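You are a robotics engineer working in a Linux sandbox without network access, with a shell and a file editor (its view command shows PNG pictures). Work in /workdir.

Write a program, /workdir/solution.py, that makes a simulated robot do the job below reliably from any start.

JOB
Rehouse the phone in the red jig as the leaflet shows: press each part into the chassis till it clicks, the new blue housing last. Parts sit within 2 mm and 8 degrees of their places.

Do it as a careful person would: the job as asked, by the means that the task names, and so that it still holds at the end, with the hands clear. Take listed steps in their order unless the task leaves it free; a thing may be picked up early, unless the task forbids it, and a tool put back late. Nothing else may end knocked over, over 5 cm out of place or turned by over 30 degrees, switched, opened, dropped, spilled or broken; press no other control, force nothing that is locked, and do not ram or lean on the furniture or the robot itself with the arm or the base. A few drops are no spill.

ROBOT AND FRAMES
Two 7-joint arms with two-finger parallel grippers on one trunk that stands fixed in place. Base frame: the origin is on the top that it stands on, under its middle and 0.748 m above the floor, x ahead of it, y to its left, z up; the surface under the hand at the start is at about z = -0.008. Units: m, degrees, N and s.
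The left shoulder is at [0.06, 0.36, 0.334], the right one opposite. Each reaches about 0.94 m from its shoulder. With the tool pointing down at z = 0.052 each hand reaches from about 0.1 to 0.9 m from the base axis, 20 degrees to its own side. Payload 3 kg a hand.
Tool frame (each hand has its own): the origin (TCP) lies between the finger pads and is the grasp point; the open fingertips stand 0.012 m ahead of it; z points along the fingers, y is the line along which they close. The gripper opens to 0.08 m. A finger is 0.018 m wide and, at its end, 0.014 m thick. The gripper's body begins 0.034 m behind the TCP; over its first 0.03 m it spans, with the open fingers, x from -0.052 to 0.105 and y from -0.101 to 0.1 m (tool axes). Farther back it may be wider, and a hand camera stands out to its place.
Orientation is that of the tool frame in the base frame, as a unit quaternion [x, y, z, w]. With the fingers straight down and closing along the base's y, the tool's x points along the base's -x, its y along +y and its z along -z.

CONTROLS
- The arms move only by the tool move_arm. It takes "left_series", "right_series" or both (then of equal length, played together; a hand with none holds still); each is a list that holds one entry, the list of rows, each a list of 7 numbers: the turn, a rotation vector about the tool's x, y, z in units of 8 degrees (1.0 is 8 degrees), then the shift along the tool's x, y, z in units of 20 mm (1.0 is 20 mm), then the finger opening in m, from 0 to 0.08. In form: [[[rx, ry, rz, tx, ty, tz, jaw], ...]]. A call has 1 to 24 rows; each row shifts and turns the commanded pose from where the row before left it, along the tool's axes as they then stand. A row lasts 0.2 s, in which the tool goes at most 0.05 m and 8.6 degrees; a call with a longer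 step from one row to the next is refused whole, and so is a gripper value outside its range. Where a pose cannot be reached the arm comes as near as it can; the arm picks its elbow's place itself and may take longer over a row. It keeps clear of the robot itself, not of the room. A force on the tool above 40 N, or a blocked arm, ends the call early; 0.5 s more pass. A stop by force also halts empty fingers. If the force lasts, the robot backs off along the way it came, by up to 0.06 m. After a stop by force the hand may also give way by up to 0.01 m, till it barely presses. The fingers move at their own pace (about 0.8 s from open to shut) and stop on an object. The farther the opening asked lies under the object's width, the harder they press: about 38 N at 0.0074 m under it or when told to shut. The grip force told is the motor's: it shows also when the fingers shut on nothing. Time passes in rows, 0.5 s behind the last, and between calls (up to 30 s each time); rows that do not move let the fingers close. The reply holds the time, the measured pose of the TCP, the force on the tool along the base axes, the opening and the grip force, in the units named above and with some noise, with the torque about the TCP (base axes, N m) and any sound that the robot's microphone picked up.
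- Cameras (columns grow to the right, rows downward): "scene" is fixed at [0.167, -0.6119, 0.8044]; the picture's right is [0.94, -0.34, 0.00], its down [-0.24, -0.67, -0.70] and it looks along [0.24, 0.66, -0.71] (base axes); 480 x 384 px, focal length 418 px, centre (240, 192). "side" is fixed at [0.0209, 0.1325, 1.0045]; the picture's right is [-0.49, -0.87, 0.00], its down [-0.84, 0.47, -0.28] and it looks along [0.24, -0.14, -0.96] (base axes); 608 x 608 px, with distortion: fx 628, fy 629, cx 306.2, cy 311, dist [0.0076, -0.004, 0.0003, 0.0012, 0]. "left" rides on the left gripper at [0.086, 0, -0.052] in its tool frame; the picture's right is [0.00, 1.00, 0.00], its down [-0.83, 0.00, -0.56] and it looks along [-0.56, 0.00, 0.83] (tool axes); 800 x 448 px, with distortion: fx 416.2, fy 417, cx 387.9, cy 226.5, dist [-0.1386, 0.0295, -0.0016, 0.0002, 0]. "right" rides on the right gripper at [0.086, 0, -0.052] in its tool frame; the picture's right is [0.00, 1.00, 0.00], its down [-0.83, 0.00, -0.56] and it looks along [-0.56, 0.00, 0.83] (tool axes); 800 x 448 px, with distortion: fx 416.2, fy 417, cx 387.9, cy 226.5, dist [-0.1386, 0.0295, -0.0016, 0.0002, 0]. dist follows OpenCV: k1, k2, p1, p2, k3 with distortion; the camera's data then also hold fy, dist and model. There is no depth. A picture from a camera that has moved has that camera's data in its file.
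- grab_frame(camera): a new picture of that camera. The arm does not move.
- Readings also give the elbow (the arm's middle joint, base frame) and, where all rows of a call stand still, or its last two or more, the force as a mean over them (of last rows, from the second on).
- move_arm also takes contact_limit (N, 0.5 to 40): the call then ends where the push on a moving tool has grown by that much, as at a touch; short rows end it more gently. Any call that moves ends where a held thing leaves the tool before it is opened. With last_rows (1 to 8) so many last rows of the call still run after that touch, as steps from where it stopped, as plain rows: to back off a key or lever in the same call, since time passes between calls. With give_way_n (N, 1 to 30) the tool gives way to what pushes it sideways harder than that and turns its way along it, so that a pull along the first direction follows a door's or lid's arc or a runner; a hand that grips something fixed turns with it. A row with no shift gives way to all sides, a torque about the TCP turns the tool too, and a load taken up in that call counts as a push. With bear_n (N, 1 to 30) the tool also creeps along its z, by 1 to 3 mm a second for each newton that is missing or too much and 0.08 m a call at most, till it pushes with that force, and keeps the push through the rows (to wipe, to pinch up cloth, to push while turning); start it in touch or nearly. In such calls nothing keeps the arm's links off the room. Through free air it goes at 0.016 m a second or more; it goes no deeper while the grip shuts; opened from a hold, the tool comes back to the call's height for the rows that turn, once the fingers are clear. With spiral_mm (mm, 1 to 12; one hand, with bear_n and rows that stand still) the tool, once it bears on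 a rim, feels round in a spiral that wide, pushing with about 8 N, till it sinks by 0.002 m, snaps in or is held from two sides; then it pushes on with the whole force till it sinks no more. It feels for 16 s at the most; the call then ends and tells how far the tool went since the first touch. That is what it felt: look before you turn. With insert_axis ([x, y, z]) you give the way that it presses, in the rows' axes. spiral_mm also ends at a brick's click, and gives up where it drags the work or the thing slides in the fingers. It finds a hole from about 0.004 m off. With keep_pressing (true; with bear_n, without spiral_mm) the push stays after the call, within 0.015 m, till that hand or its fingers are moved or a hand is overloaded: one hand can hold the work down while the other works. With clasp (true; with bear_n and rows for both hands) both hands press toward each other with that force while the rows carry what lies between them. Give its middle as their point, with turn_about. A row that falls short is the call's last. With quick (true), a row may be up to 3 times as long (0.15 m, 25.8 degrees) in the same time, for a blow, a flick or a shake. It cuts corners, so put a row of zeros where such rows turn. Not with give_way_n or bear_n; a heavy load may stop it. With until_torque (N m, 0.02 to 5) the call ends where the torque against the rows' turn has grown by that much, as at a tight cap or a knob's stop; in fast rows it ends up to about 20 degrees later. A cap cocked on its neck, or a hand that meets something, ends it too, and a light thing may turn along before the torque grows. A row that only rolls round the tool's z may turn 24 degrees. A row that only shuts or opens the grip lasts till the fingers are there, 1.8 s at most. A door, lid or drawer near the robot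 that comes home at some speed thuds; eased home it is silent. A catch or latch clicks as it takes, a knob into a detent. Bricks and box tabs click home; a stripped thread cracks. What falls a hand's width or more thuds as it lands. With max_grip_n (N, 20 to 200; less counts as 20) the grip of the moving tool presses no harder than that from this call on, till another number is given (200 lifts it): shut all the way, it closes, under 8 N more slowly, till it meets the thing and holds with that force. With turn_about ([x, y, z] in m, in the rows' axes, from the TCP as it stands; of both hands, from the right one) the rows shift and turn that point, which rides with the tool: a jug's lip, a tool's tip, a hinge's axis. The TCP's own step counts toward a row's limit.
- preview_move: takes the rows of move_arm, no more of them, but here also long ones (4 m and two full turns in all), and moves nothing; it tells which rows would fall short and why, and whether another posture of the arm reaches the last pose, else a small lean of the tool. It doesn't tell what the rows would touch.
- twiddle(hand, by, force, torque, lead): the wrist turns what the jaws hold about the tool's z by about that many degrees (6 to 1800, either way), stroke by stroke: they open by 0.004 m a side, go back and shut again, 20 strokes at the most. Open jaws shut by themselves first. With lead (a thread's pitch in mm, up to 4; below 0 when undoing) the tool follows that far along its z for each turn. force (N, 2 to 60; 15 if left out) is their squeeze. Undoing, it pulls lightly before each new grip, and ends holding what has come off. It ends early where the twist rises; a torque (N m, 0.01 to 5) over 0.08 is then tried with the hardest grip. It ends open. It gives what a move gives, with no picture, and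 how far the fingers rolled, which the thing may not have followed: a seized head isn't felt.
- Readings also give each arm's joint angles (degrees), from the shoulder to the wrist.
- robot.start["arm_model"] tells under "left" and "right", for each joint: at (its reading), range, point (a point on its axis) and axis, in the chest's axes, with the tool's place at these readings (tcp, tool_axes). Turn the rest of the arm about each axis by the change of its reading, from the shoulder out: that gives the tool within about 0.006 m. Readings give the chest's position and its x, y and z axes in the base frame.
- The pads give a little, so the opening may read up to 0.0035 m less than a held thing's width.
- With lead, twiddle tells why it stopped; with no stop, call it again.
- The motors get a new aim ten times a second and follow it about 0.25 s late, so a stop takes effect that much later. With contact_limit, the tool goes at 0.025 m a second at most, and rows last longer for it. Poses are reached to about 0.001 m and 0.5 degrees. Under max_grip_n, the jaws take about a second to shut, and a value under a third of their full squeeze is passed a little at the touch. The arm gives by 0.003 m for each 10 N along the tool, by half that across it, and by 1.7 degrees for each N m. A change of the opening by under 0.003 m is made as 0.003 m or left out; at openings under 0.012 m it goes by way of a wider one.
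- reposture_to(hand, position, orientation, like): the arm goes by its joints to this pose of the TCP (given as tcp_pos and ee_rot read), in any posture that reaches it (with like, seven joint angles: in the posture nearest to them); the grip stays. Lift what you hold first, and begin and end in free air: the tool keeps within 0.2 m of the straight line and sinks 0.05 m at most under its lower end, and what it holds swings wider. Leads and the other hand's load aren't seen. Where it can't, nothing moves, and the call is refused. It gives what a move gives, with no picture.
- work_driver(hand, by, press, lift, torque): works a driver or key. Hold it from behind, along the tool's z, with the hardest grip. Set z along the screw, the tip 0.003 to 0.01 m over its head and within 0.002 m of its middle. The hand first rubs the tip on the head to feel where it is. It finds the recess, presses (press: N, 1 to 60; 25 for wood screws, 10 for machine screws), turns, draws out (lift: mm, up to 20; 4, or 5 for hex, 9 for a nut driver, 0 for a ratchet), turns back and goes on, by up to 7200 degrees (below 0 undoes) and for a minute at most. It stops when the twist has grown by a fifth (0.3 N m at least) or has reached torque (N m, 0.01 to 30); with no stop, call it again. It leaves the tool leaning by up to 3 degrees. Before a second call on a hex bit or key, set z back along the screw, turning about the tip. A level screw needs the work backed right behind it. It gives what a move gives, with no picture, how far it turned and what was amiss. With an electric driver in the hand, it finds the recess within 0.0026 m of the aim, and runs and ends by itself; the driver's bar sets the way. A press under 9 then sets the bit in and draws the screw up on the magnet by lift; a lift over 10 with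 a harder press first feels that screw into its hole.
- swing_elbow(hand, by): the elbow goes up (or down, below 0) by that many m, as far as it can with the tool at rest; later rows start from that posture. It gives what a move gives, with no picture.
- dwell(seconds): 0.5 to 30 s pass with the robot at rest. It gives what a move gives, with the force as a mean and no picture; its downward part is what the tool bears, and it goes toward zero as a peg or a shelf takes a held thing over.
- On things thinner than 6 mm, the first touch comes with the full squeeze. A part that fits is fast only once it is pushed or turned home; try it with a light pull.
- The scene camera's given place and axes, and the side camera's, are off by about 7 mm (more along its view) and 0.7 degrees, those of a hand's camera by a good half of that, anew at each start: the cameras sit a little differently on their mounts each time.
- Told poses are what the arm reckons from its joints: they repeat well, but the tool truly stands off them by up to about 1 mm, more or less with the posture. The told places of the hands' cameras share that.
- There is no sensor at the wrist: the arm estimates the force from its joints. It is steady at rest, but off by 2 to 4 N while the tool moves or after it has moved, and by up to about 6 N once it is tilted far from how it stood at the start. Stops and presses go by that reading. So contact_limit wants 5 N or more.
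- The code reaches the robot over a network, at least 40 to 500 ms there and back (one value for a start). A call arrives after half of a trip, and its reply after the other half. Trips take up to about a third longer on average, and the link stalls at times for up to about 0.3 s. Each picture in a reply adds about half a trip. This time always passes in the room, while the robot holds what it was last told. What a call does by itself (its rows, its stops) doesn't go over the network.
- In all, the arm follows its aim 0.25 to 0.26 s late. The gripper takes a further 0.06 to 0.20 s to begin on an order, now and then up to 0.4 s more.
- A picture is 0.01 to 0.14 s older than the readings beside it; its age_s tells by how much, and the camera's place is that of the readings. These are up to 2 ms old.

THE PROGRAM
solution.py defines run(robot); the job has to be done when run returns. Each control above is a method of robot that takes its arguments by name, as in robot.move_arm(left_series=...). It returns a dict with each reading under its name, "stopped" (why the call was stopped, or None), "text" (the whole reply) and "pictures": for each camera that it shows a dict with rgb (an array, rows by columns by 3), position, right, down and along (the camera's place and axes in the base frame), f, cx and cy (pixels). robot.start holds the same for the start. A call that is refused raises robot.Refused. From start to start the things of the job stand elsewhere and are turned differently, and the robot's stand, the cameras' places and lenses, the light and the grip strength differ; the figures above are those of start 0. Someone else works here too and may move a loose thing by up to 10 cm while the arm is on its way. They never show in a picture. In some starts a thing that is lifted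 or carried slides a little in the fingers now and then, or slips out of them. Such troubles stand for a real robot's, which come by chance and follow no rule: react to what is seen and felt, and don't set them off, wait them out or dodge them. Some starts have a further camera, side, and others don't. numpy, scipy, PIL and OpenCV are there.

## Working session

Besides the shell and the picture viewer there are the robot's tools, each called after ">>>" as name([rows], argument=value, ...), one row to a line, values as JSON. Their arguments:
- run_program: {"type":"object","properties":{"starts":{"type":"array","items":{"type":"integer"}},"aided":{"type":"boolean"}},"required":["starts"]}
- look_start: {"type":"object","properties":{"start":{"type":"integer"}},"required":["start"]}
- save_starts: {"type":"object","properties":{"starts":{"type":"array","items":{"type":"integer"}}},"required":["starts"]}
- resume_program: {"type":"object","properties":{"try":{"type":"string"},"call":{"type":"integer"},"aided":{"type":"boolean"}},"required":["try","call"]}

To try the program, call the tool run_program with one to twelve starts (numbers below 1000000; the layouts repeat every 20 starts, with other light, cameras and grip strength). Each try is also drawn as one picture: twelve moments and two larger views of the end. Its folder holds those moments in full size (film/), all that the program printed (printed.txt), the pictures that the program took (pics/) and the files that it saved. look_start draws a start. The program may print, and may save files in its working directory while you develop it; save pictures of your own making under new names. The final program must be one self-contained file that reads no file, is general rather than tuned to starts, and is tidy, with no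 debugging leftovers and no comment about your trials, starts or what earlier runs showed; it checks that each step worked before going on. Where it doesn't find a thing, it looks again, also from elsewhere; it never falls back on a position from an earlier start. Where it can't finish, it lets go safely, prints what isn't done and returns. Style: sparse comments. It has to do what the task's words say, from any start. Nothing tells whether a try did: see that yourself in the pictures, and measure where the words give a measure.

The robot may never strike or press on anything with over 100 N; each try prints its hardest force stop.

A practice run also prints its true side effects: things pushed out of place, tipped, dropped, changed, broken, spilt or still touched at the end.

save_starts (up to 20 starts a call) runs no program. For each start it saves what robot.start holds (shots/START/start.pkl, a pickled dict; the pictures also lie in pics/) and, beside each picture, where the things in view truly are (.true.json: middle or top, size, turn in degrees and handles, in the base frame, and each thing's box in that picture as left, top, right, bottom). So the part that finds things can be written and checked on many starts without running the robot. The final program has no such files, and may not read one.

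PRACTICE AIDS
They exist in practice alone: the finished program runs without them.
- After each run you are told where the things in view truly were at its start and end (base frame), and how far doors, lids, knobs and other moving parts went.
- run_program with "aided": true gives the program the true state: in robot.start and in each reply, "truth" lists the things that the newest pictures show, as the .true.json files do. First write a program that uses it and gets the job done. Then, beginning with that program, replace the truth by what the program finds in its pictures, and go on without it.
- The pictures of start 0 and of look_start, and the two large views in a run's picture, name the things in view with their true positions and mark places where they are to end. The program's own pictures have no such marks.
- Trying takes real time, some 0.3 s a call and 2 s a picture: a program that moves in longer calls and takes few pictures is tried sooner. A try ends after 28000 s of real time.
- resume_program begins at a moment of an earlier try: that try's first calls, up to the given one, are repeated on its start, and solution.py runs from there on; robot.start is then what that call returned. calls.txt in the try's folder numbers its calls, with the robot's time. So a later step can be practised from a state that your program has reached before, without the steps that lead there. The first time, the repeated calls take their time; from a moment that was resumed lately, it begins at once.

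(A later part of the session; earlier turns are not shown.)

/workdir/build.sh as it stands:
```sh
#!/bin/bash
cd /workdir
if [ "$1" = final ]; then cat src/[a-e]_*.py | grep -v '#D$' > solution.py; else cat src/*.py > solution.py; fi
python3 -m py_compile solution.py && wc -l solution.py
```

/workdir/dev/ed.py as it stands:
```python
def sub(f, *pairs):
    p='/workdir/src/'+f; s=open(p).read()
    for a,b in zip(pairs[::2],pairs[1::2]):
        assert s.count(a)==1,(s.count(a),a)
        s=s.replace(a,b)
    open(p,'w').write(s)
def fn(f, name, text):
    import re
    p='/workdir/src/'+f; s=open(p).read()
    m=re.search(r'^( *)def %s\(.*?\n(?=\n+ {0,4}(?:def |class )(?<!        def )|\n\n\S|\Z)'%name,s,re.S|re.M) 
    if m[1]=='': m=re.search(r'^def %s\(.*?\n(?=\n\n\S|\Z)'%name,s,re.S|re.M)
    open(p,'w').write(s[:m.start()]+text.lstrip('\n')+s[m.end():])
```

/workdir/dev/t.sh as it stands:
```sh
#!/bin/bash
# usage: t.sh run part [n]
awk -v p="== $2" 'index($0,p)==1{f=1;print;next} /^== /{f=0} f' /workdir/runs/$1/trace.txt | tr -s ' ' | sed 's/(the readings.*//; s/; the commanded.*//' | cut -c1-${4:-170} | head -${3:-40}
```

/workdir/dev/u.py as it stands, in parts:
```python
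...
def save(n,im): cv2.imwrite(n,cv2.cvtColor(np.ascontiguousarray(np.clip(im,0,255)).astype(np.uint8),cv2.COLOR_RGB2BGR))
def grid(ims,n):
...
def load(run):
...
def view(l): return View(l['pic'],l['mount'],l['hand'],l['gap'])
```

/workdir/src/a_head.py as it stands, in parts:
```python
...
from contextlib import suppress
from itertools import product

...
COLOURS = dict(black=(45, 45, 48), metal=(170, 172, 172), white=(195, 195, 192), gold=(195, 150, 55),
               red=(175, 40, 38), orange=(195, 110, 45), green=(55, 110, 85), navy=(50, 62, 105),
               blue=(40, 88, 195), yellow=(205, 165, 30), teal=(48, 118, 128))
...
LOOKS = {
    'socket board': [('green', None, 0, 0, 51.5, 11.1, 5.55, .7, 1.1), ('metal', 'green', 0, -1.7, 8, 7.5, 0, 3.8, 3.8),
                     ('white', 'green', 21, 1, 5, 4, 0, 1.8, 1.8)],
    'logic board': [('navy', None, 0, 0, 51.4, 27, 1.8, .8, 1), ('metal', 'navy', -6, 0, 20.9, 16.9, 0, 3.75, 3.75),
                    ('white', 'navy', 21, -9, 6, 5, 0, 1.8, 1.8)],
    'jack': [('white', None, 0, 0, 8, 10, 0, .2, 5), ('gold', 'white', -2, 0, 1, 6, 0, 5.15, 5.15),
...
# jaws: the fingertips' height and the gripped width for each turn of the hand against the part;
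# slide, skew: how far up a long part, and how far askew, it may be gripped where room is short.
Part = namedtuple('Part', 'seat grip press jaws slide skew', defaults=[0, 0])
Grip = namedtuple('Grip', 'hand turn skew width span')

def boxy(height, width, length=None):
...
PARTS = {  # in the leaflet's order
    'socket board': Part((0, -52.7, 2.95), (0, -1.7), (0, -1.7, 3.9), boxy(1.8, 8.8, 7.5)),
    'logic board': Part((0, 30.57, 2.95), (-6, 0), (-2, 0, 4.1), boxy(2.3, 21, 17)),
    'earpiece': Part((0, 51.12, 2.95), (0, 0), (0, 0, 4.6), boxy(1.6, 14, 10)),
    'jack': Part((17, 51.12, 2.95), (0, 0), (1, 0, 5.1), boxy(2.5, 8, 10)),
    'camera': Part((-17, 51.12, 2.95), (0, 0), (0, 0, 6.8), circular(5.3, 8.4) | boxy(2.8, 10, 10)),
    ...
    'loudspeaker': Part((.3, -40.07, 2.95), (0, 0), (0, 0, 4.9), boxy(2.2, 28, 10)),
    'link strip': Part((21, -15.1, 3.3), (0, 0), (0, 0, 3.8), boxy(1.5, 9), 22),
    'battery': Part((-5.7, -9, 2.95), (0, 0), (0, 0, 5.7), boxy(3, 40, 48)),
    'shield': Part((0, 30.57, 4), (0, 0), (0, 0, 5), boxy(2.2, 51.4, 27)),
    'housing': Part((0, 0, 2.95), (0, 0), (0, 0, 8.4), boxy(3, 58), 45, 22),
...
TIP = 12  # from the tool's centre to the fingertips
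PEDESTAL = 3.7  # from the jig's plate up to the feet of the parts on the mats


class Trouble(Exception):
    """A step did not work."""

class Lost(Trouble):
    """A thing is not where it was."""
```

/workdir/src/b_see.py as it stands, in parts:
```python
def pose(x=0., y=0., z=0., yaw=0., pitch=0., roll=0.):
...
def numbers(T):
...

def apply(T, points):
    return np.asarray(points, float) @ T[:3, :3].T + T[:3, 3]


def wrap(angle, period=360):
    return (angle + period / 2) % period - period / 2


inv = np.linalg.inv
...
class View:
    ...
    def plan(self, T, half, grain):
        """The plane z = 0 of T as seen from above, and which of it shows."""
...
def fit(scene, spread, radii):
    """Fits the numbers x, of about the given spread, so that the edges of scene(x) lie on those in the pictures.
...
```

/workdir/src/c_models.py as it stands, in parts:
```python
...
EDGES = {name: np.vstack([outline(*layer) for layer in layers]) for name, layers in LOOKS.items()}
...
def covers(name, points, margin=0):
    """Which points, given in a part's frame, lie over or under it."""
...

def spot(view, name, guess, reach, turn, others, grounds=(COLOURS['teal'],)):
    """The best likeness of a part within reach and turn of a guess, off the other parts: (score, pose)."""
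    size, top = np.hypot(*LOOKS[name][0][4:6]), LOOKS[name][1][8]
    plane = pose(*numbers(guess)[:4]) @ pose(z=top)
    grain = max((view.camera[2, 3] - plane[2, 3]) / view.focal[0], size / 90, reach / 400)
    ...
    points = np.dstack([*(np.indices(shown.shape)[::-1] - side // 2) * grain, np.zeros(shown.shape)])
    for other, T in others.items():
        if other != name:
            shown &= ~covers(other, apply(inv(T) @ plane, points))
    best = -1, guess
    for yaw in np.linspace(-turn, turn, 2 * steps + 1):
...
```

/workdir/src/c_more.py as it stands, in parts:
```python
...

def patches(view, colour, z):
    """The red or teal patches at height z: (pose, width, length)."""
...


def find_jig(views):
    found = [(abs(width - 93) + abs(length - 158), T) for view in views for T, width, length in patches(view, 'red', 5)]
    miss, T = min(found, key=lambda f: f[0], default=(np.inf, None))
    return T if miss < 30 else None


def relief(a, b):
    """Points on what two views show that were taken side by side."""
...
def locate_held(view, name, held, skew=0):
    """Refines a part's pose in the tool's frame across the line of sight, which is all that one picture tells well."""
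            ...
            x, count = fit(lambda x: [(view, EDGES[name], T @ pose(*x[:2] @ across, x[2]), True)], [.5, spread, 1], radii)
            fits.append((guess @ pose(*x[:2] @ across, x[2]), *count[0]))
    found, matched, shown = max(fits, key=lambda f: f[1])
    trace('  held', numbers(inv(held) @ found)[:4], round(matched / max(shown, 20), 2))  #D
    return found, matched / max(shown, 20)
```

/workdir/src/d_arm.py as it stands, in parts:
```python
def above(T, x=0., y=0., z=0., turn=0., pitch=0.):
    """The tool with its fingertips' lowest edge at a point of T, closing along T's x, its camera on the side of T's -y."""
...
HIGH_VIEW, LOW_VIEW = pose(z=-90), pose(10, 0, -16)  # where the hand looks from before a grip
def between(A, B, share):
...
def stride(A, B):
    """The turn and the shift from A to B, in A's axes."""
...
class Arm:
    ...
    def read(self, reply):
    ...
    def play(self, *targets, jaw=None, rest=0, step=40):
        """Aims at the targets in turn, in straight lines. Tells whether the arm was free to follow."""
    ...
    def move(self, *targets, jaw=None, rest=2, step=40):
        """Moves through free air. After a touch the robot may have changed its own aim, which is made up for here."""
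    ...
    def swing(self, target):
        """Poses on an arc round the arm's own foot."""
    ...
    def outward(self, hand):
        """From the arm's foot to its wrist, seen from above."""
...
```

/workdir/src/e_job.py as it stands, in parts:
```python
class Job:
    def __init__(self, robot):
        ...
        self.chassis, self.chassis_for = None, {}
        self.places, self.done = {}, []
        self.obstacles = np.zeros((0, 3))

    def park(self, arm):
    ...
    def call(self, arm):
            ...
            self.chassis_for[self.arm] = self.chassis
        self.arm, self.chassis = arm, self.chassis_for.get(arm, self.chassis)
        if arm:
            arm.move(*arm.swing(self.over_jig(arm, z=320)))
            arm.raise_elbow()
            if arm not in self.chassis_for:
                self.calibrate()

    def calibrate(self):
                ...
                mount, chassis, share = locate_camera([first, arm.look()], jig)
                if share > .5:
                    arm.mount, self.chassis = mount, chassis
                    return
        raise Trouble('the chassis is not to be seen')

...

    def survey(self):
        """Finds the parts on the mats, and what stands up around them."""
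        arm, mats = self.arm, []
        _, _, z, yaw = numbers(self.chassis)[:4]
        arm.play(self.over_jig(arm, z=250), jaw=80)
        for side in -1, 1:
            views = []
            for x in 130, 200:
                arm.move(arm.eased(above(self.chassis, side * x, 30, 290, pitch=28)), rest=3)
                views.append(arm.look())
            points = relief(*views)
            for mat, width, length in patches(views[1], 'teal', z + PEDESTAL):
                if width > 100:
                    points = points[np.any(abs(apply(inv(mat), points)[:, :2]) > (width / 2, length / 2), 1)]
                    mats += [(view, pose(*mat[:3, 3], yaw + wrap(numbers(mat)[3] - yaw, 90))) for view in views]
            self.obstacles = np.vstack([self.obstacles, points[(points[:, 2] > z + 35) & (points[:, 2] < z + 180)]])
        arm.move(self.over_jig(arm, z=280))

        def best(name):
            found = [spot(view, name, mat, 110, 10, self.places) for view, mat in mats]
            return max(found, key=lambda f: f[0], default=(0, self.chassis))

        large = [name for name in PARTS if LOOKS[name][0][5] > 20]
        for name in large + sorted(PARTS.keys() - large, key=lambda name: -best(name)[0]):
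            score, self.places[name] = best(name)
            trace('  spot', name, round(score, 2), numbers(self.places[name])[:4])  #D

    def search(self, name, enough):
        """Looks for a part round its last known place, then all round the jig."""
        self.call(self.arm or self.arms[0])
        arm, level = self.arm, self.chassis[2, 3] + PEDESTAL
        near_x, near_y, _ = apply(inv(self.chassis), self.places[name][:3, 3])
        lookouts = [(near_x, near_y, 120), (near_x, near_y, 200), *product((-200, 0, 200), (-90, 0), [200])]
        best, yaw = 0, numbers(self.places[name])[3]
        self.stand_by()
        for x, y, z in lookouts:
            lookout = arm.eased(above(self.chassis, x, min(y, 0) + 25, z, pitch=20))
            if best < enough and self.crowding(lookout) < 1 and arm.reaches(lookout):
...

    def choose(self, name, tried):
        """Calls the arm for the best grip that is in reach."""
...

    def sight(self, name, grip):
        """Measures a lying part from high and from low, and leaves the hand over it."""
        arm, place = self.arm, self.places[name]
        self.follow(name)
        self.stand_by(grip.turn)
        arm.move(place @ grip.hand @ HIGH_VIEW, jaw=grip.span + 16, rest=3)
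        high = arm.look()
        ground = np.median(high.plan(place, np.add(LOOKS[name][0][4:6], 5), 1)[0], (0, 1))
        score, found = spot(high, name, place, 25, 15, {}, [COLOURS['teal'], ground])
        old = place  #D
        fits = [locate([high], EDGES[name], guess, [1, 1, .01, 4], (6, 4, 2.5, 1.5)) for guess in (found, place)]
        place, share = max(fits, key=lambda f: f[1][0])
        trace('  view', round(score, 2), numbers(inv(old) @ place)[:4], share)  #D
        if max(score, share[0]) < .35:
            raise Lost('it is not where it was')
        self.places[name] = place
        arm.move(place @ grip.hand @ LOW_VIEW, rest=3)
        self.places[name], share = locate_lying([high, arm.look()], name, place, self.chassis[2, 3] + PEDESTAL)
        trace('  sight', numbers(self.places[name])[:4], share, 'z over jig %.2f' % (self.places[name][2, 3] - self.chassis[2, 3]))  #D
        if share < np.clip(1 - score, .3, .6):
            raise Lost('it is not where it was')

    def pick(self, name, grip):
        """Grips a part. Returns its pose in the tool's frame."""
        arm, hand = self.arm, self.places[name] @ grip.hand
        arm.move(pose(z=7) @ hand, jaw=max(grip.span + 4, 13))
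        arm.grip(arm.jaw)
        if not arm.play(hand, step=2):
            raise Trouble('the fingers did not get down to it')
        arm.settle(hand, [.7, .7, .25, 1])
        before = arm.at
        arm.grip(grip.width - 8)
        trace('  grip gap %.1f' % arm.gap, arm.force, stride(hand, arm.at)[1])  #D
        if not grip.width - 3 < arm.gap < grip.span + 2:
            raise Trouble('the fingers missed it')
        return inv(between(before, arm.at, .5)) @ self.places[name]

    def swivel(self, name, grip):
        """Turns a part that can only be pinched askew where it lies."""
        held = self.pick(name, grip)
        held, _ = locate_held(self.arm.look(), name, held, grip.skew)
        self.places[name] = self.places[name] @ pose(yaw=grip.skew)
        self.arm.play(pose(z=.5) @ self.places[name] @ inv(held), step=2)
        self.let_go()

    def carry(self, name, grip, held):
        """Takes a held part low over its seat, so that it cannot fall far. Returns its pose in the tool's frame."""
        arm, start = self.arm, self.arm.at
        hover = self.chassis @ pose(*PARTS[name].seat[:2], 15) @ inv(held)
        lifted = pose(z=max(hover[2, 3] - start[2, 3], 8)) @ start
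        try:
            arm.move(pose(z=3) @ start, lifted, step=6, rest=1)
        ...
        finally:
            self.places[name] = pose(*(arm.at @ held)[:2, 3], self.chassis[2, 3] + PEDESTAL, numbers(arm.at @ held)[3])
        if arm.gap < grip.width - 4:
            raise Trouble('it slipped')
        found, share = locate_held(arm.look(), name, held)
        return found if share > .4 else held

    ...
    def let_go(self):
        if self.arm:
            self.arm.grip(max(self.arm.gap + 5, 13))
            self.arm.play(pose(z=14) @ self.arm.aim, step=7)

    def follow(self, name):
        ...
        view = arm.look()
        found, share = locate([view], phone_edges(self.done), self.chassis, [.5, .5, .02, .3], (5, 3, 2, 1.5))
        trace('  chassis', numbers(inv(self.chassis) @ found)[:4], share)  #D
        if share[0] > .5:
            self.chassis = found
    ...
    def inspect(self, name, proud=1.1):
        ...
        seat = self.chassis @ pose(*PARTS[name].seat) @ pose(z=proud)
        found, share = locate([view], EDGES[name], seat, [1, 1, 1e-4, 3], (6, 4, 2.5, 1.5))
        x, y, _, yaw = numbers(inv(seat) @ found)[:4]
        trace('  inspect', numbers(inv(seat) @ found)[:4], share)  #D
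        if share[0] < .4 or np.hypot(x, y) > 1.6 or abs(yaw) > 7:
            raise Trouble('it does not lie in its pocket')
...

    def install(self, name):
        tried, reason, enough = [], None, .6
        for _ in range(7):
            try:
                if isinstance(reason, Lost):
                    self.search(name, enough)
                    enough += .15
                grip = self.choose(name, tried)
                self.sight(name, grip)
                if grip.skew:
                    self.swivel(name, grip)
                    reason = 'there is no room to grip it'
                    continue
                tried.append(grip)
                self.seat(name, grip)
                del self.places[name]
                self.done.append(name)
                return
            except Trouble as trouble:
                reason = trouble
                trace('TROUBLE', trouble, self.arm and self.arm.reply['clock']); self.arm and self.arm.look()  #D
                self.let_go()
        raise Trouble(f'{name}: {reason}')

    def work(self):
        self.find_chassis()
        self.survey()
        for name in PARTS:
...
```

View /workdir/v/a.png

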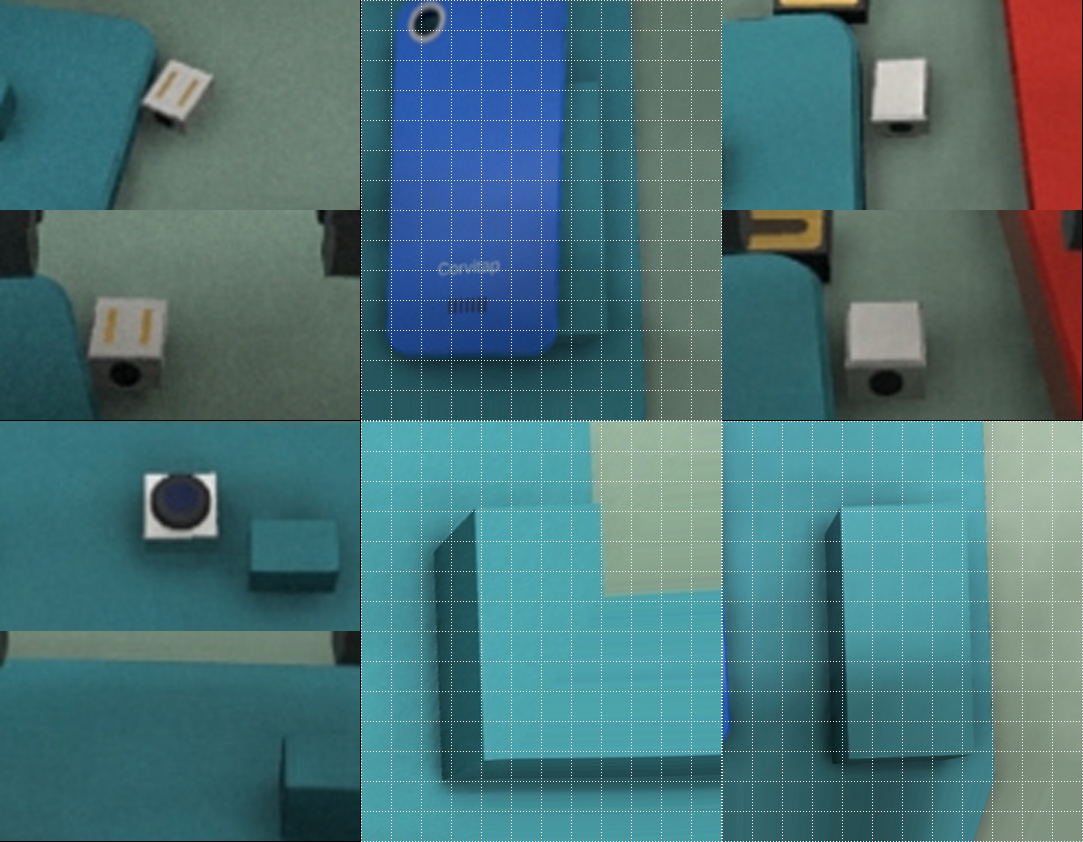

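```bash
cd /workdir/dev; ./t.sh 033_start45 camera 30; python3 - <<'E'
from u import *
L=[l for l in load('033_start45') if l['name']=='camera' and l['tag']!='follow']
print([(l['tag'],l['t']) for l in L])
save('../v/a.png',grid([cv2.resize(view(l).image[::-1,::-1],None,fx=.55,fy=.55) for l in L[2:8]],3))
E
```

```text
== camera 887.2
 >> 893.0 ['right hand out of reach, approached as far as the arm can: row 1'] [ 1. -0.2 -0.6]
 elbow [138.9, 18.2, -72.8, 148.1, 34.6, 31.1, 40.4] [118.9, 7.9, -55.7, 149.7, 14.0, 26.5, 55.1]
 choose right 0 pitch 0 y 0 0.1 crowd 0.0 0.0 after 0 []
 chassis [-0.11 0.17 0. -0. ] [0.9]
 view 0.83 [-3.86 11.24 -0. 1.89] [0.98]
 sight [311.95 209.25 7.83 -96.24] 0.9229024841671899 z over jig 3.62
 settle 0 [-0.2 -0.38 0.07 0.28 0.01 -0.23]
 grip gap 9.1 [-0.5 0.7 -1.4] [ 0.2 0.43 -0.07]
TROUBLE test drop 911.0
 choose right 0 pitch 0 y 0 2.0 crowd 0.0 0.0 after 0 []
 chassis [ 0.2 0.18 0.01 -0. ] [0.88]
 view 0.83 [-1.7 -4.22 -0. 0.8 ] [0.96]
 sight [311.03 174.82 7.66 -95.31] 0.16666666666666666 z over jig 3.44
TROUBLE it is not where it was 924.0
 search (-158, 28, 120) 0.81 [284.8 186.2 7.92 -95.31]
 choose right 0 pitch 0 y 0 2.0 crowd 0.0 0.0 after 0 []
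 chassis [-0.07 -0.06 -0.03 -0.01] [0.92]
 view 0.78 [-0.19 -1.92 -0. 4.57] [0.88]
 sight [286.93 186.16 0.56 -89.71] 0.9302519503093901 z over jig -3.63
 settle 0 [ 0.2 -0.09 -0.16 -0.06 0.11 -0.23]
 grip gap 9.1 [-0.5 0.5 -0.6] [-0.08 0.74 0.26]
 held [-0.58 0.15 0.21 -0.05] 0.58
 settle 2 [-0.37 -0.12 0.12 0.08 0.12 0.01]
 down [ 0.06 -0.06 1.82 0.08 0.01 0.12] [ 0.6 0.5 -1.1]
 late (array([ 0.22, -0.24, -0.02]), array([-0.68, 1.65, -0.2 ])) [ 1.5 0.3 -1.5]
 RESYNC (array([ 0.22, -0.24, -0.02]), array([-0.68, 1.65, -0.2 ])) [ 1.5 0.4 -1.4]
 chassis [ 0.04 -0.84 0. 0.02] [0.86]
 inspect [-0.22 -0.05 -0. 1.11] [0.85]
 >> 973.9 ['heard: snap'] [-4.4 -6.7 22.6]
[('sight', 899.2), ('sight', 901.3), ('install', 911.0), ('sight', 922.0), ('sight', 924.0), ('install', 924.0), ('search', 931.4), ('sight', 941.0), ('sight', 943.1), ('carry', 953.9)]
```

View /workdir/v/a.png

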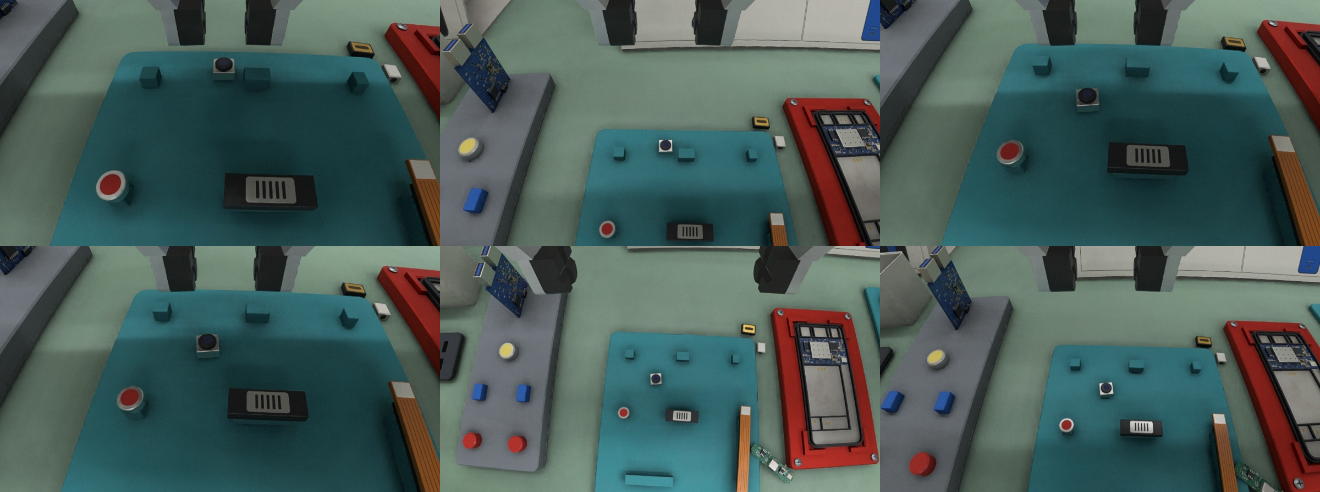

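```bash
cd /workdir/dev; python3 - <<'E'
from ed import *
sub('a_head.py',
"""# slide, skew: how far up a long part, and how far askew, it may be gripped where room is short.
Part = namedtuple('Part', 'seat grip press jaws slide skew', defaults=[0, 0])
""","""# slide, skew: how far off its middle, and how far askew, it may be gripped where room is short.
Part = namedtuple('Part', 'seat grip press jaws slide skew', defaults=[7, 0])
""",
"boxy(2.3, 21, 17))","boxy(2.3, 21, 17), 10)",
"boxy(1.5, 9), 22)","boxy(1.5, 9), 36)",
"boxy(3, 40, 48))","boxy(3, 40, 48), 18)",
"boxy(2.2, 51.4, 27))","boxy(2.2, 51.4, 27), 14)",
"PEDESTAL = 3.7  # from the jig's plate up to the feet of the parts on the mats\n",
"""TABLE, MAT, PEDESTAL = -9.3, -3.3, 3.7  # levels in the chassis's frame
# The table, the jig's plate and brackets, the chassis's ribs and rim: x, y, top, width, length
BENCH = [(0, 0, TABLE, 3000, 3000), (0, 0, .7, 93.4, 158.4), (0, -57, 3.7, 72, 23), (0, 57, 3.7, 72, 23), (0, 0, 4.3, 56, 121),
         (-27.5, 0, 5.5, 3, 115), (27.5, 0, 5.5, 3, 115), (0, -60, 5.5, 50, 3), (0, 60, 5.5, 50, 3)]
""",
'''class Lost(Trouble):
    """A thing is not where it was."""
''','''class Cramped(Trouble):
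    """The hand cannot get at a part."""
''',
"from itertools import product","from itertools import chain, product",
"""def apply(T, points):""",'''def level(T, z):
    """A pose laid flat at height z."""
    return pose(*T[:2, 3], z, numbers(T)[3])


def apply(T, points):''')
sub('c_models.py',
"plane = pose(*numbers(guess)[:4]) @ pose(z=top)","plane = guess @ pose(z=top)",
"""    for other, T in others.items():
        if other != name:
            shown &= ~covers(other, apply(inv(T) @ plane, points))
""","""    for other, T in others:
        shown &= ~covers(other, apply(inv(T) @ plane, points))
""",
"def spot(view, name, guess, reach, turn, others, grounds=(COLOURS['teal'],)):","def spot(view, name, guess, reach, turn, others=(), grounds=(COLOURS['teal'],)):")
fn('c_more.py','locate','''
def locate(views, model, guess, spread, radii=(6, 4, 2.5, 1.5)):
    """Refines a pose in the base frame. Returns the least share of the edges that matched in a view, and the pose."""
    def scene(x):
        T, drifts = guess @ pose(*x[:len(spread)]), np.r_[x[len(spread):], 0, 0, 0].reshape(-1, 3)
        return [(view, model, inv(view.camera) @ pose(*drift) @ T, True) for view, drift in zip(views, drifts)]

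    x, count = fit(scene, spread + [.05] * 3 * (len(views) - 1), radii)
    return min(count[:, 0] / np.maximum(count[:, 1], 20)), guess @ pose(*x[:len(spread)])
''')
fn('c_more.py','locate_lying','''
def locate_stray(views, name, near):
    """Finds a part that may lie turned, tilted and at any height. Returns its share of matching edges and its pose."""
    fits, checked = [], []
    for _ in range(4):
        _, guess = spot(views[0], name, near, 70, 44 if name == 'camera' else 85, checked, surfaces(views[0]))
        checked.append((name, guess))
        sight = guess[:3, 3] - views[0].camera[:3, 3]
        for rise in range(6, -15, -3):
            start = pose(*sight * rise / sight[2]) @ guess
            fits.append(locate(views, EDGES[name], start, [2, 2, 2, 5], WIDE))
            for pitch, roll in (0, 0), (-22, 0), (22, 0), (0, -18), (0, 18):
                share, found = locate(views, EDGES[name], start @ pose(pitch=pitch, roll=roll), [2, 2, 2, 5, 8, 8], WIDE)
                fits.append((share - .06, found))
        if best(fits)[0] > .75:
            break
    return best(fits)
''')
sub('c_more.py','def patches(','''def surfaces(view):
    """The colours that a part may lie on."""
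    return COLOURS['teal'], COLOURS['red'], np.median(view.image, (0, 1))


def patches(''',
"""    found = [(abs(width - 93) + abs(length - 158), T) for view in views for T, width, length in patches(view, 'red', 5)]
    miss, T = min(found, key=lambda f: f[0], default=(np.inf, None))
    return T if miss < 30 else None
""","""    found = [(30 - abs(width - 93) - abs(length - 158), T) for view in views for T, width, length in patches(view, 'red', 5)]
    return best(found + [(0, None)])[1]
""",
"    fits, checked = [], []\n","    fits, checked, radii = [], [], (10, 6, 4, 2.5, 1.5)\n","[2, 2, 2, 5], WIDE","[2, 2, 2, 5], radii","8, 8], WIDE","8, 8], radii",
"""            fits.append((guess @ pose(*x[:2] @ across, x[2]), *count[0]))
    found, matched, shown = max(fits, key=lambda f: f[1])
""","""            fits.append((*count[0], guess @ pose(*x[:2] @ across, x[2])))
    matched, shown, found = best(fits)
""","    return found, matched / max(shown, 20)","    return matched / max(shown, 20), found")
sub('a_head.py',"""def wrap(angle""",'''def best(candidates):
    return max(candidates, key=lambda candidate: candidate[0])


def wrap(angle''')
E
cat > ../src/d_room.py <<'E'


def underside(width, jaw):
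    """Points on the fingertips as they close from an opening to a width, and on the gripper's body and camera."""
    ys = np.outer((-1, 1), np.linspace(width / 2 + 1, jaw / 2 + 14, 6)).ravel()
    return np.array([*product((-7, -3.5, 0, 3.5, 7), ys, [TIP]), *product((-9, 9), ys, [TIP - 2]),
                     *product((-9, 0, 9), (-jaw / 2 - 22, jaw / 2 + 22), [-10]),
                     *product((-25, 25), range(-100, 101, 20), [-34]), *product((70, 105), range(-45, 46, 15), [-34])])


class Ground:
    """What stands on the table, as blocks with steep sides: (pose of the top, width, length)."""

    def __init__(self, blocks):
        self.frames = np.array([inv(T)[:3] for T, _, _ in blocks])
        self.halves = np.array([block[1:] for block in blocks])[..., None] / 2

    def depth(self, T, points):
        """How far the points, given in the frame T, would have to rise to be clear of it."""
        local = self.frames @ T @ np.c_[points, np.ones(len(points))].T
        outside = np.maximum(abs(local[:, :2]) - self.halves, 0).max(1)
        return (-local[:, 2] - 5 * outside).max()


def block(name, T):
    return T @ pose(z=PARTS[name].press[2] - .3), *LOOKS[name][0][4:6]


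def grips(name, stray, pitches=(0, -10, -18, 12, 24, 36)):
    """The ways to hold a part, and more of them for one that is off its pedestal: (cost, grip)."""
    part = PARTS[name]
    slides = np.linspace(-1, 1, 5) if stray else [0] + [1 if part.skew else .6] * (part.slide > 20)
    for turn, pitch, slide, skew, lift in product(part.jaws, pitches, slides, {0, part.skew, -part.skew}, range(1 + stray)):
        height, width = part.jaws[turn]
        if pitch and abs(slide) > .5 and part.slide < 15 or lift and height + lift > part.press[2] - 1.5:
            continue
        x, y, _ = apply(pose(*part.grip, 0, turn % 180), (0, slide * part.slide, 0))
        hand = above(np.eye(4), x, y, height + lift - (abs(pitch) / 4 if skew else 0), turn + skew, pitch)
        cost = abs(turn) / 60 + (turn % 90 > 0) + abs(pitch) / 8 + 1.5 * abs(slide) + abs(skew) / 3 + 2 * lift
        yield cost, Grip(hand, turn + skew, skew, width, max(width + abs(skew) * .55 + 4, 13))
E
python3 - <<'E'
from ed import *
sub('a_head.py',"hand turn skew width span","hand turn skew width jaw")
sub('e_job.py',
"""        self.places, self.done = {}, []
        self.obstacles = np.zeros((0, 3))
""","""        self.places, self.strays, self.done = {}, set(), []
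        self.obstacles, self.mats = np.zeros((0, 3)), []
""",
"""        self.arm, self.chassis = arm, self.chassis_for.get(arm, self.chassis)
        if arm:
            arm.move(*arm.swing(self.over_jig(arm, z=320)))
            arm.raise_elbow()
            if arm not in self.chassis_for:
                self.calibrate()
""","""        self.arm, before = arm, self.chassis[2, 3]
        if arm:
            arm.move(*arm.swing(self.over_jig(arm, z=320)))
            arm.raise_elbow()
            self.chassis = self.chassis_for[arm] if arm in self.chassis_for else self.calibrate()
            self.places = {name: pose(z=self.chassis[2, 3] - before) @ T for name, T in self.places.items()}
""",
"""                    arm.mount, self.chassis = mount, chassis
                    return
""","""                    arm.mount = mount
                    return chassis
""")
fn('e_job.py','survey','''
    def survey(self):
        """Finds the parts on the mats, and what stands up around them."""
        arm, areas = self.arm, []
        _, _, z, yaw = numbers(self.chassis)[:4]
        arm.play(self.over_jig(arm, z=250), jaw=80)
        for side in -1, 1:
            views = []
            for x in 130, 200:
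                arm.move(arm.eased(above(self.chassis, side * x, 30, 290, pitch=28)), rest=3)
                views.append(arm.look())
            points = relief(*views)
            for mat, width, length in patches(views[1], 'teal', z + MAT):
                if width > 100:
                    points = points[np.any(abs(apply(inv(mat), points)[:, :2]) > (width / 2, length / 2), 1)]
                    areas += [(view, pose(*mat[:2, 3], z + PEDESTAL, yaw + wrap(numbers(mat)[3] - yaw, 90))) for view in views]
                    if side * (inv(self.chassis) @ mat)[0, 3] > 0:
                        self.mats.append((mat, MAT, width, length))
            self.obstacles = np.vstack([self.obstacles, points[(points[:, 2] > z + 35) & (points[:, 2] < z + 180)]])
        arm.move(self.over_jig(arm, z=280))

        def likeness(name):
            return best([spot(view, name, area, 110, 10, self.places.items()) for view, area in areas] + [(0, self.chassis)])

        large = [name for name in PARTS if LOOKS[name][0][5] > 20]
        for name in large + sorted(PARTS.keys() - large, key=lambda name: -likeness(name)[0]):
            self.places[name] = likeness(name)[1]
            top, share = (PEDESTAL + 7, .7) if name == 'housing' else (PEDESTAL, .8)
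            self.mats.append((self.places[name], top, *np.multiply(LOOKS[name][0][4:6], share)))
            trace('  spot', name, numbers(self.places[name])[:4])  #D

    def ground(self, name):
        """What lies round a part."""
        blocks = [(self.chassis @ pose(x, y, top), *size) for x, y, top, *size in BENCH]
        blocks += [(level(T, self.chassis[2, 3] + top), *size) for T, top, *size in self.mats]
        return Ground(blocks + [block(other, T) for other, T in self.places.items() if other != name])
''')
fn('e_job.py','search','''
    def suspects(self, name):
        """Looks all round the jig from high up. Yields the likeliest places of a part."""
        found, near = [], self.places[name]
        for x, y in product((-200, 0, 200), (-90, 0)):
            lookout = self.arm.eased(above(self.chassis, x, y + 25, 200, pitch=20))
            if not found:
                self.stand_by()
            if self.crowding(lookout) < 1 and self.arm.reaches(lookout):
                self.arm.move(lookout, jaw=80, rest=3)
                view = self.arm.look()
                others = [(other, T) for other, T in self.places.items() if other != name and spot(view, other, T, 6, 4)[0] > .5]
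                middle = pose(*apply(self.chassis, (x, y, PEDESTAL)), numbers(near)[3])
                found.append(spot(view, name, middle, 200, 44 if name == 'camera' else 85, others, surfaces(view)))
                trace('  suspect', (x, y), round(found[-1][0], 2), numbers(found[-1][1])[:4])  #D
        while found:
            _, place = best(found)
            yield pose(*place[:3, 3], numbers(near)[3])
            found = [(score, T) for score, T in found if np.linalg.norm(T[:2, 3] - place[:2, 3]) > 50]

    def search(self, name):
        """Looks for a part from two sides, first where it was last, then wherever something looks like it."""
        fits, last = [(0, None)], self.places[name]
        self.call(self.arm or self.arms[0])
        for near in chain([last], self.suspects(name)):
            with suppress(Cramped):
                aloft = level(near, self.chassis[2, 3] + 12)
                grip = self.choose(aloft, aloft, grips(name, False))
                self.stand_by(grip.turn)
                views = []
                for step in 0, np.copysign(60, -(inv(self.chassis) @ near)[0, 3]):
                    self.arm.play(pose(*step * self.chassis[:3, 0]) @ aloft @ grip.hand @ HIGH_VIEW, jaw=80, rest=4)
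                    views.append(self.arm.look())
                fits.append(locate_stray(views, name, level(near, self.chassis[2, 3] + PEDESTAL)))
                trace('  search', round(fits[-1][0], 2), numbers(inv(self.chassis) @ fits[-1][1]))  #D
                if fits[-1][0] > .55:
                    break
        share, place = best(fits)
        if share < .35:
            raise Trouble('it is not to be seen face up')
        self.places[name] = place
        self.strays.add(name)
''')
fn('e_job.py','options','''
    def choose(self, start, end, options):
        """Calls the arm for the best of the options, (cost, grip), that can take a thing from start to end."""
        if self.arm:
            self.stand_by()
            self.arm.raise_elbow()
        arms = [arm for arm in self.arms if np.linalg.norm(arm.outward(self.over_jig(arm))) < 700]
        askew, ranked = numbers(inv(self.chassis) @ start)[3], []
        for cost, grip in options:
            hands = start @ grip.hand, end @ grip.hand
            cost += sum(map(self.crowding, hands)) + abs(grip.turn + askew) / 80
            for arm in arms:
                near, far = sorted(np.linalg.norm(arm.outward(hand)) for hand in hands)
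                if near > 230 and far < 760:
                    ranked.append((cost + max(330 - near, 0) / 15 + .5 * (arm is not self.arm), arm, grip, *hands))
        failed = []  #D
        for cost, arm, grip, first, last in sorted(ranked, key=lambda option: option[0])[:300]:
            way = []
            if arm is not self.arm:
                self.call(None)
                way = arm.swing(self.over_jig(arm, z=320))
            way += [self.over_jig(arm, turn) for turn in (grip.turn / 2, grip.turn)]
            if arm.reaches(*way, first @ HIGH_VIEW, first @ LOW_VIEW, first, last):
                trace('  choose', arm.name, grip.turn, 'pitch %.0f' % np.degrees(np.arcsin(grip.hand[2, 0])), apply(grip.hand, (0, 0, TIP)).round(1), round(cost, 1), 'crowd', round(self.crowding(first), 1), round(self.crowding(last), 1), 'after', len(failed), failed[:1])  #D
                self.call(arm)
                return grip
            failed.append('%s%d/%.0f/%.0f=%s' % (arm.name[0], grip.turn, np.degrees(np.arcsin(grip.hand[2, 0])), grip.hand[1, 3], arm.why))  #D
        trace('  noreach', len(failed), *failed[:20])  #D
        raise Cramped('there is no room to grip it')
''')
s=open('../src/e_job.py').read()
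a=s.index('    def choose(self, name, tried):'); b=s.index('    def sight(')
s=s[:a]+'''    def plan(self, name, tried):
        """Chooses a grip with room for the fingers, and unlike those that failed."""
        place, seat, ground = self.places[name], self.chassis @ pose(*PARTS[name].seat), self.ground(name)
        options = []
        for cost, grip in grips(name, name in self.strays):
            depth = max(ground.depth(T @ grip.hand, underside(grip.width, grip.jaw)) for T in (place, pose(z=2.2) @ seat))
            cost += sum(max(2 - np.linalg.norm(stride(old.hand, grip.hand)[0]) / 45, 0) for old in tried)
            if depth < 1:
                options.append((cost + 5 * max(depth, 0), grip))
        return self.choose(place, seat, options)

'''+s[b:]
open('../src/e_job.py','w').write(s)
fn('e_job.py','sight','''
    def sight(self, name, grip):
        """Measures a lying part from high and from low, and leaves the hand over it."""
        arm, place = self.arm, self.places[name]
        self.follow(name)
        self.stand_by(grip.turn)
        arm.move(place @ grip.hand @ HIGH_VIEW, jaw=grip.jaw + 12, rest=3)
        high = arm.look()
        surface = np.median(high.plan(place, np.add(LOOKS[name][0][4:6], 5), 1)[0], (0, 1))
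        reach, rise = (4, .5) if name in self.strays else (25, .1)
        score, found = spot(high, name, place, reach, 15, grounds=[COLOURS['teal'], surface])
        old = place  #D
        share, place = best(locate([high], EDGES[name], guess, [1, 1, .01, 4]) for guess in (found, place))
        trace('  view', round(score, 2), numbers(inv(old) @ place)[:4], round(share, 2))  #D
        if max(score, share) < .35:
            raise Trouble('it is not where it was')
        self.places[name], low = place, place @ grip.hand @ LOW_VIEW
        arm.move(pose(z=max(self.ground(name).depth(low, underside(grip.width, arm.jaw)) + 4, 0)) @ low, rest=3)
        share, self.places[name] = locate([high, arm.look()], EDGES[name], place, [1, 1, rise, 2])
        trace('  sight', numbers(self.places[name])[:4], round(share, 2), 'z over jig %.2f' % (self.places[name][2, 3] - self.chassis[2, 3]))  #D
        if share < np.clip(1 - score, .3, .6):
            raise Trouble('it is not where it was')

    def reach_down(self, place, grip):
        """Sets the opening above all that stands around, then lowers the fingers to a part."""
        arm, height = self.arm, 7 + max(self.chassis[2, 3] + PEDESTAL - place[2, 3], 0)
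        arm.move(place @ pose(z=height) @ grip.hand, jaw=grip.jaw)
        arm.grip(grip.jaw)
        if height > 10:
            arm.settle(arm.aim, [.7, .7, 1, 1])
        if not arm.play(place @ grip.hand, step=2):
            raise Trouble('the fingers did not get down to it')
''')
fn('e_job.py','pick','''
    def pick(self, name, grip):
        """Grips a part. Returns its pose in the tool's frame."""
        arm, place = self.arm, self.places[name]
        self.reach_down(place, grip)
        arm.settle(place @ grip.hand, [.7, .7, .25, 1])
        before = arm.at
        arm.grip(grip.width - 8)
        trace('  grip gap %.1f' % arm.gap, arm.force, stride(place @ grip.hand, arm.at)[1])  #D
        if not grip.width - 3 < arm.gap < grip.jaw - 2:
            raise Trouble('the fingers missed it')
        return inv(between(before, arm.at, .5)) @ place

    def drag(self, name):
        """Slides a part along under the shut fingertips to where there is room to grip it."""
        place = self.places[name]
        end, options = way_out(name, place, self.ground(name))
        trace('  drag', stride(place, end)[1], len(options))  #D
        touch = self.choose(place, end, options)
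        self.sight(name, touch)
        place, end = self.places[name], self.places[name] @ inv(place) @ end
        self.reach_down(place, touch)
        self.arm.play(*(T @ pose(z=-2) @ touch.hand for T in (place, end)), step=3, rest=1)
        trace('  dragged', self.arm.force, stride(end @ touch.hand, self.arm.at)[1])  #D
        self.places[name] = end
        self.let_go()
''')
sub('e_job.py',"held, _ = locate_held(self.arm.look(), name, held, grip.skew)","_, held = locate_held(self.arm.look(), name, held, grip.skew)",
"        lifted = pose(z=max(hover[2, 3] - start[2, 3], 8)) @ start\n","        lifted = level(start @ held, max(self.chassis[2, 3] + 15, (start @ held)[2, 3] + 8)) @ inv(held)\n",
"pose(*(arm.at @ held)[:2, 3], self.chassis[2, 3] + PEDESTAL, numbers(arm.at @ held)[3])","level(arm.at @ held, self.chassis[2, 3])",
"found, share = locate_held(","share, found = locate_held(",
"""            self.arm.grip(max(self.arm.gap + 5, 13))
""","""            if self.arm.gap > self.arm.jaw + 1:
                self.arm.grip(max(self.arm.gap + 5, 13))
""",
"found, share = locate([view], phone_edges","share, found = locate([view], phone_edges","if share[0] > .5:","if share > .5:",
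"found, share = locate([view], EDGES[name], seat, [1, 1, 1e-4, 3], (6, 4, 2.5, 1.5))","share, found = locate([view], EDGES[name], seat, [1, 1, 1e-4, 3])","if share[0] < .4 or","if share < .4 or",
"inv(self.chassis) @ found)[:4], share)","inv(self.chassis) @ found)[:4], round(share, 2))","inv(seat) @ found)[:4], share)","inv(seat) @ found)[:4], round(share, 2))")
fn('e_job.py','install','''
    def install(self, name):
        tried, reason = [], None
        for _ in range(8):
            try:
                if reason:
                    self.search(name)
                try:
                    grip = self.plan(name, tried)
                except Cramped:
                    if name in self.strays:
                        self.drag(name)
                    raise
                self.sight(name, grip)
                if grip.skew:
                    self.swivel(name, grip)
                    continue
                tried.append(grip)
                self.seat(name, grip)
                self.done.append(name)
                return
            except Trouble as trouble:
                reason = trouble
                trace('TROUBLE', trouble, self.arm and self.arm.reply['clock']); self.arm and self.arm.look()  #D
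                self.let_go()
        raise Trouble(f'{name}: {reason or "it cannot be gripped squarely"}')
''')
E
cat >> ../src/d_room.py <<'E'


def way_out(name, place, ground):
    """The nearest pose that a part can slide to and be gripped at, and the ways to lay the shut fingers on it for that."""
    holds = [(grip.hand, underside(grip.width, grip.jaw + 6)) for _, grip in grips(name, True, [0]) if grip.turn % 90 == 0]
    x, y, top = PARTS[name].press
    touches = [(abs(turn) / 60 + abs(dx) / 4 + abs(dy) / 4, Grip(above(np.eye(4), x + dx, y + dy, top, turn), turn, 0, 0, 0))
               for turn, dx, dy in product((-90, 0, 90), (-7, 0, 7), (-7, 0, 7))]
    foot, fingers = EDGES[name][::2, :3] * (.9, .95, 0), underside(0, 0)
    give = max(ground.depth(place, foot), 0) + 1.5
    ways = {angle: [t for t in touches if ground.depth(place @ t[1].hand, fingers) < 0] for angle in np.radians(range(0, 360, 15))}
    for distance in range(4, 121, 4):
        for angle in ways:
            end = place @ pose(distance * np.cos(angle), distance * np.sin(angle))
            free = ways[angle] and ground.depth(end, foot) < give
            ways[angle] = [t for t in ways[angle] if free and ground.depth(end @ t[1].hand, fingers) < 0]
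            if ways[angle] and distance > 6 and any(ground.depth(end @ hand, points) < 0 for hand, points in holds):
                return end, ways[angle]
    raise Cramped('it is hemmed in')
E
cd ..; sed -n '/def survey/,/def crowding/p' src/e_job.py | head -5; ./build.sh
```

```text
    def survey(self):
        """Finds the parts on the mats, and what stands up around them."""
        arm, areas = self.arm, []
        _, _, z, yaw = numbers(self.chassis)[:4]
        arm.play(self.over_jig(arm, z=250), jaw=80)
1054 solution.pyTraceback (most recent call last):
  File "<stdin>", line 2, in <module>
  File "/workdir/dev/ed.py", line 4, in sub
    assert s.count(a)==1,(s.count(a),a)
           ^^^^^^^^^^^^^
AssertionError: (0, 'def apply(T, points):')
```

```bash
cd /workdir/dev; python3 - <<'E'
from ed import *
sub('a_head.py',
"""# slide, skew: how far up a long part, and how far askew, it may be gripped where room is short.
Part = namedtuple('Part', 'seat grip press jaws slide skew', defaults=[0, 0])
""","""# slide, skew: how far off its middle, and how far askew, it may be gripped where room is short.
Part = namedtuple('Part', 'seat grip press jaws slide skew', defaults=[7, 0])
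""",
"boxy(2.3, 21, 17))","boxy(2.3, 21, 17), 10)",
"boxy(1.5, 9), 22)","boxy(1.5, 9), 36)",
"boxy(3, 40, 48))","boxy(3, 40, 48), 18)",
"boxy(2.2, 51.4, 27))","boxy(2.2, 51.4, 27), 14)",
"PEDESTAL = 3.7  # from the jig's plate up to the feet of the parts on the mats\n",
"""TABLE, MAT, PEDESTAL = -9.3, -3.3, 3.7  # levels in the chassis's frame
# The table, the jig's plate and brackets, the chassis's ribs and rim: x, y, top, width, length
BENCH = [(0, 0, TABLE, 3000, 3000), (0, 0, .7, 93.4, 158.4), (0, -57, 3.7, 72, 23), (0, 57, 3.7, 72, 23), (0, 0, 4.3, 56, 121),
         (-27.5, 0, 5.5, 3, 115), (27.5, 0, 5.5, 3, 115), (0, -60, 5.5, 50, 3), (0, 60, 5.5, 50, 3)]
""",
'''class Lost(Trouble):
    """A thing is not where it was."""
''','''class Cramped(Trouble):
    """The hand cannot get at a part."""
''',
"from itertools import product","from itertools import chain, product")
sub('b_see.py',"""def apply(T, points):""",'''def level(T, z):
    """A pose laid flat at height z."""
    return pose(*T[:2, 3], z, numbers(T)[3])


def apply(T, points):''',"""def wrap(angle""",'''def best(candidates):
    return max(candidates, key=lambda candidate: candidate[0])


def wrap(angle''')
sub('c_models.py',
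"plane = pose(*numbers(guess)[:4]) @ pose(z=top)","plane = guess @ pose(z=top)",
"""    for other, T in others.items():
        if other != name:
            shown &= ~covers(other, apply(inv(T) @ plane, points))
""","""    for other, T in others:
        shown &= ~covers(other, apply(inv(T) @ plane, points))
""",
"def spot(view, name, guess, reach, turn, others, grounds=(COLOURS['teal'],)):","def spot(view, name, guess, reach, turn, others=(), grounds=(COLOURS['teal'],)):")
fn('c_more.py','locate','''
def locate(views, model, guess, spread, radii=(6, 4, 2.5, 1.5)):
    """Refines a pose in the base frame. Returns the least share of the edges that matched in a view, and the pose."""
    def scene(x):
        T, drifts = guess @ pose(*x[:len(spread)]), np.r_[x[len(spread):], 0, 0, 0].reshape(-1, 3)
        return [(view, model, inv(view.camera) @ pose(*drift) @ T, True) for view, drift in zip(views, drifts)]

    x, count = fit(scene, spread + [.05] * 3 * (len(views) - 1), radii)
    return min(count[:, 0] / np.maximum(count[:, 1], 20)), guess @ pose(*x[:len(spread)])
''')
fn('c_more.py','locate_lying','''
def locate_stray(views, name, near):
    """Finds a part that may lie turned, tilted and at any height. Returns its share of matching edges and its pose."""
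    fits, checked, radii = [], [], (10, 6, 4, 2.5, 1.5)
    for _ in range(4):
        _, guess = spot(views[0], name, near, 70, 44 if name == 'camera' else 85, checked, surfaces(views[0]))
        checked.append((name, guess))
        sight = guess[:3, 3] - views[0].camera[:3, 3]
        for rise in range(6, -15, -3):
            start = pose(*sight * rise / sight[2]) @ guess
            fits.append(locate(views, EDGES[name], start, [2, 2, 2, 5], radii))
            for pitch, roll in (0, 0), (-22, 0), (22, 0), (0, -18), (0, 18):
                share, found = locate(views, EDGES[name], start @ pose(pitch=pitch, roll=roll), [2, 2, 2, 5, 8, 8], radii)
                fits.append((share - .06, found))
        if best(fits)[0] > .75:
            break
    return best(fits)
''')
sub('c_more.py','def patches(','''def surfaces(view):
    """The colours that a part may lie on."""
    return COLOURS['teal'], COLOURS['red'], np.median(view.image, (0, 1))


def patches(''',
"""    found = [(abs(width - 93) + abs(length - 158), T) for view in views for T, width, length in patches(view, 'red', 5)]
    miss, T = min(found, key=lambda f: f[0], default=(np.inf, None))
    return T if miss < 30 else None
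""","""    found = [(30 - abs(width - 93) - abs(length - 158), T) for view in views for T, width, length in patches(view, 'red', 5)]
    return best(found + [(0, None)])[1]
""",
"""            fits.append((guess @ pose(*x[:2] @ across, x[2]), *count[0]))
    found, matched, shown = max(fits, key=lambda f: f[1])
""","""            fits.append((*count[0], guess @ pose(*x[:2] @ across, x[2])))
    matched, shown, found = best(fits)
""","    return found, matched / max(shown, 20)","    return matched / max(shown, 20), found")
E
cd ..; ./build.sh; python3 -m pyflakes solution.py 2>&1 | head; grep -n "level\b" solution.py | head -30
```

```text
1073 solution.py
python3.13: No module named pyflakes
94:def level(T, z):
393:    """Fits the fingers and the level jig. Returns the camera's error, the chassis and the share of its edges that matched."""
437:        level = np.cross(sight, [0, 0, 1]) / np.hypot(*sight[:2])
438:        across = np.array([level, np.cross(sight, level)])
754:        blocks += [(level(T, self.chassis[2, 3] + top), *size) for T, top, *size in self.mats]
782:                aloft = level(near, self.chassis[2, 3] + 12)
789:                fits.append(locate_stray(views, name, level(near, self.chassis[2, 3] + PEDESTAL)))
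916:        lifted = level(start @ held, max(self.chassis[2, 3] + 15, (start @ held)[2, 3] + 8)) @ inv(held)
925:            self.places[name] = level(arm.at @ held, self.chassis[2, 3])
```

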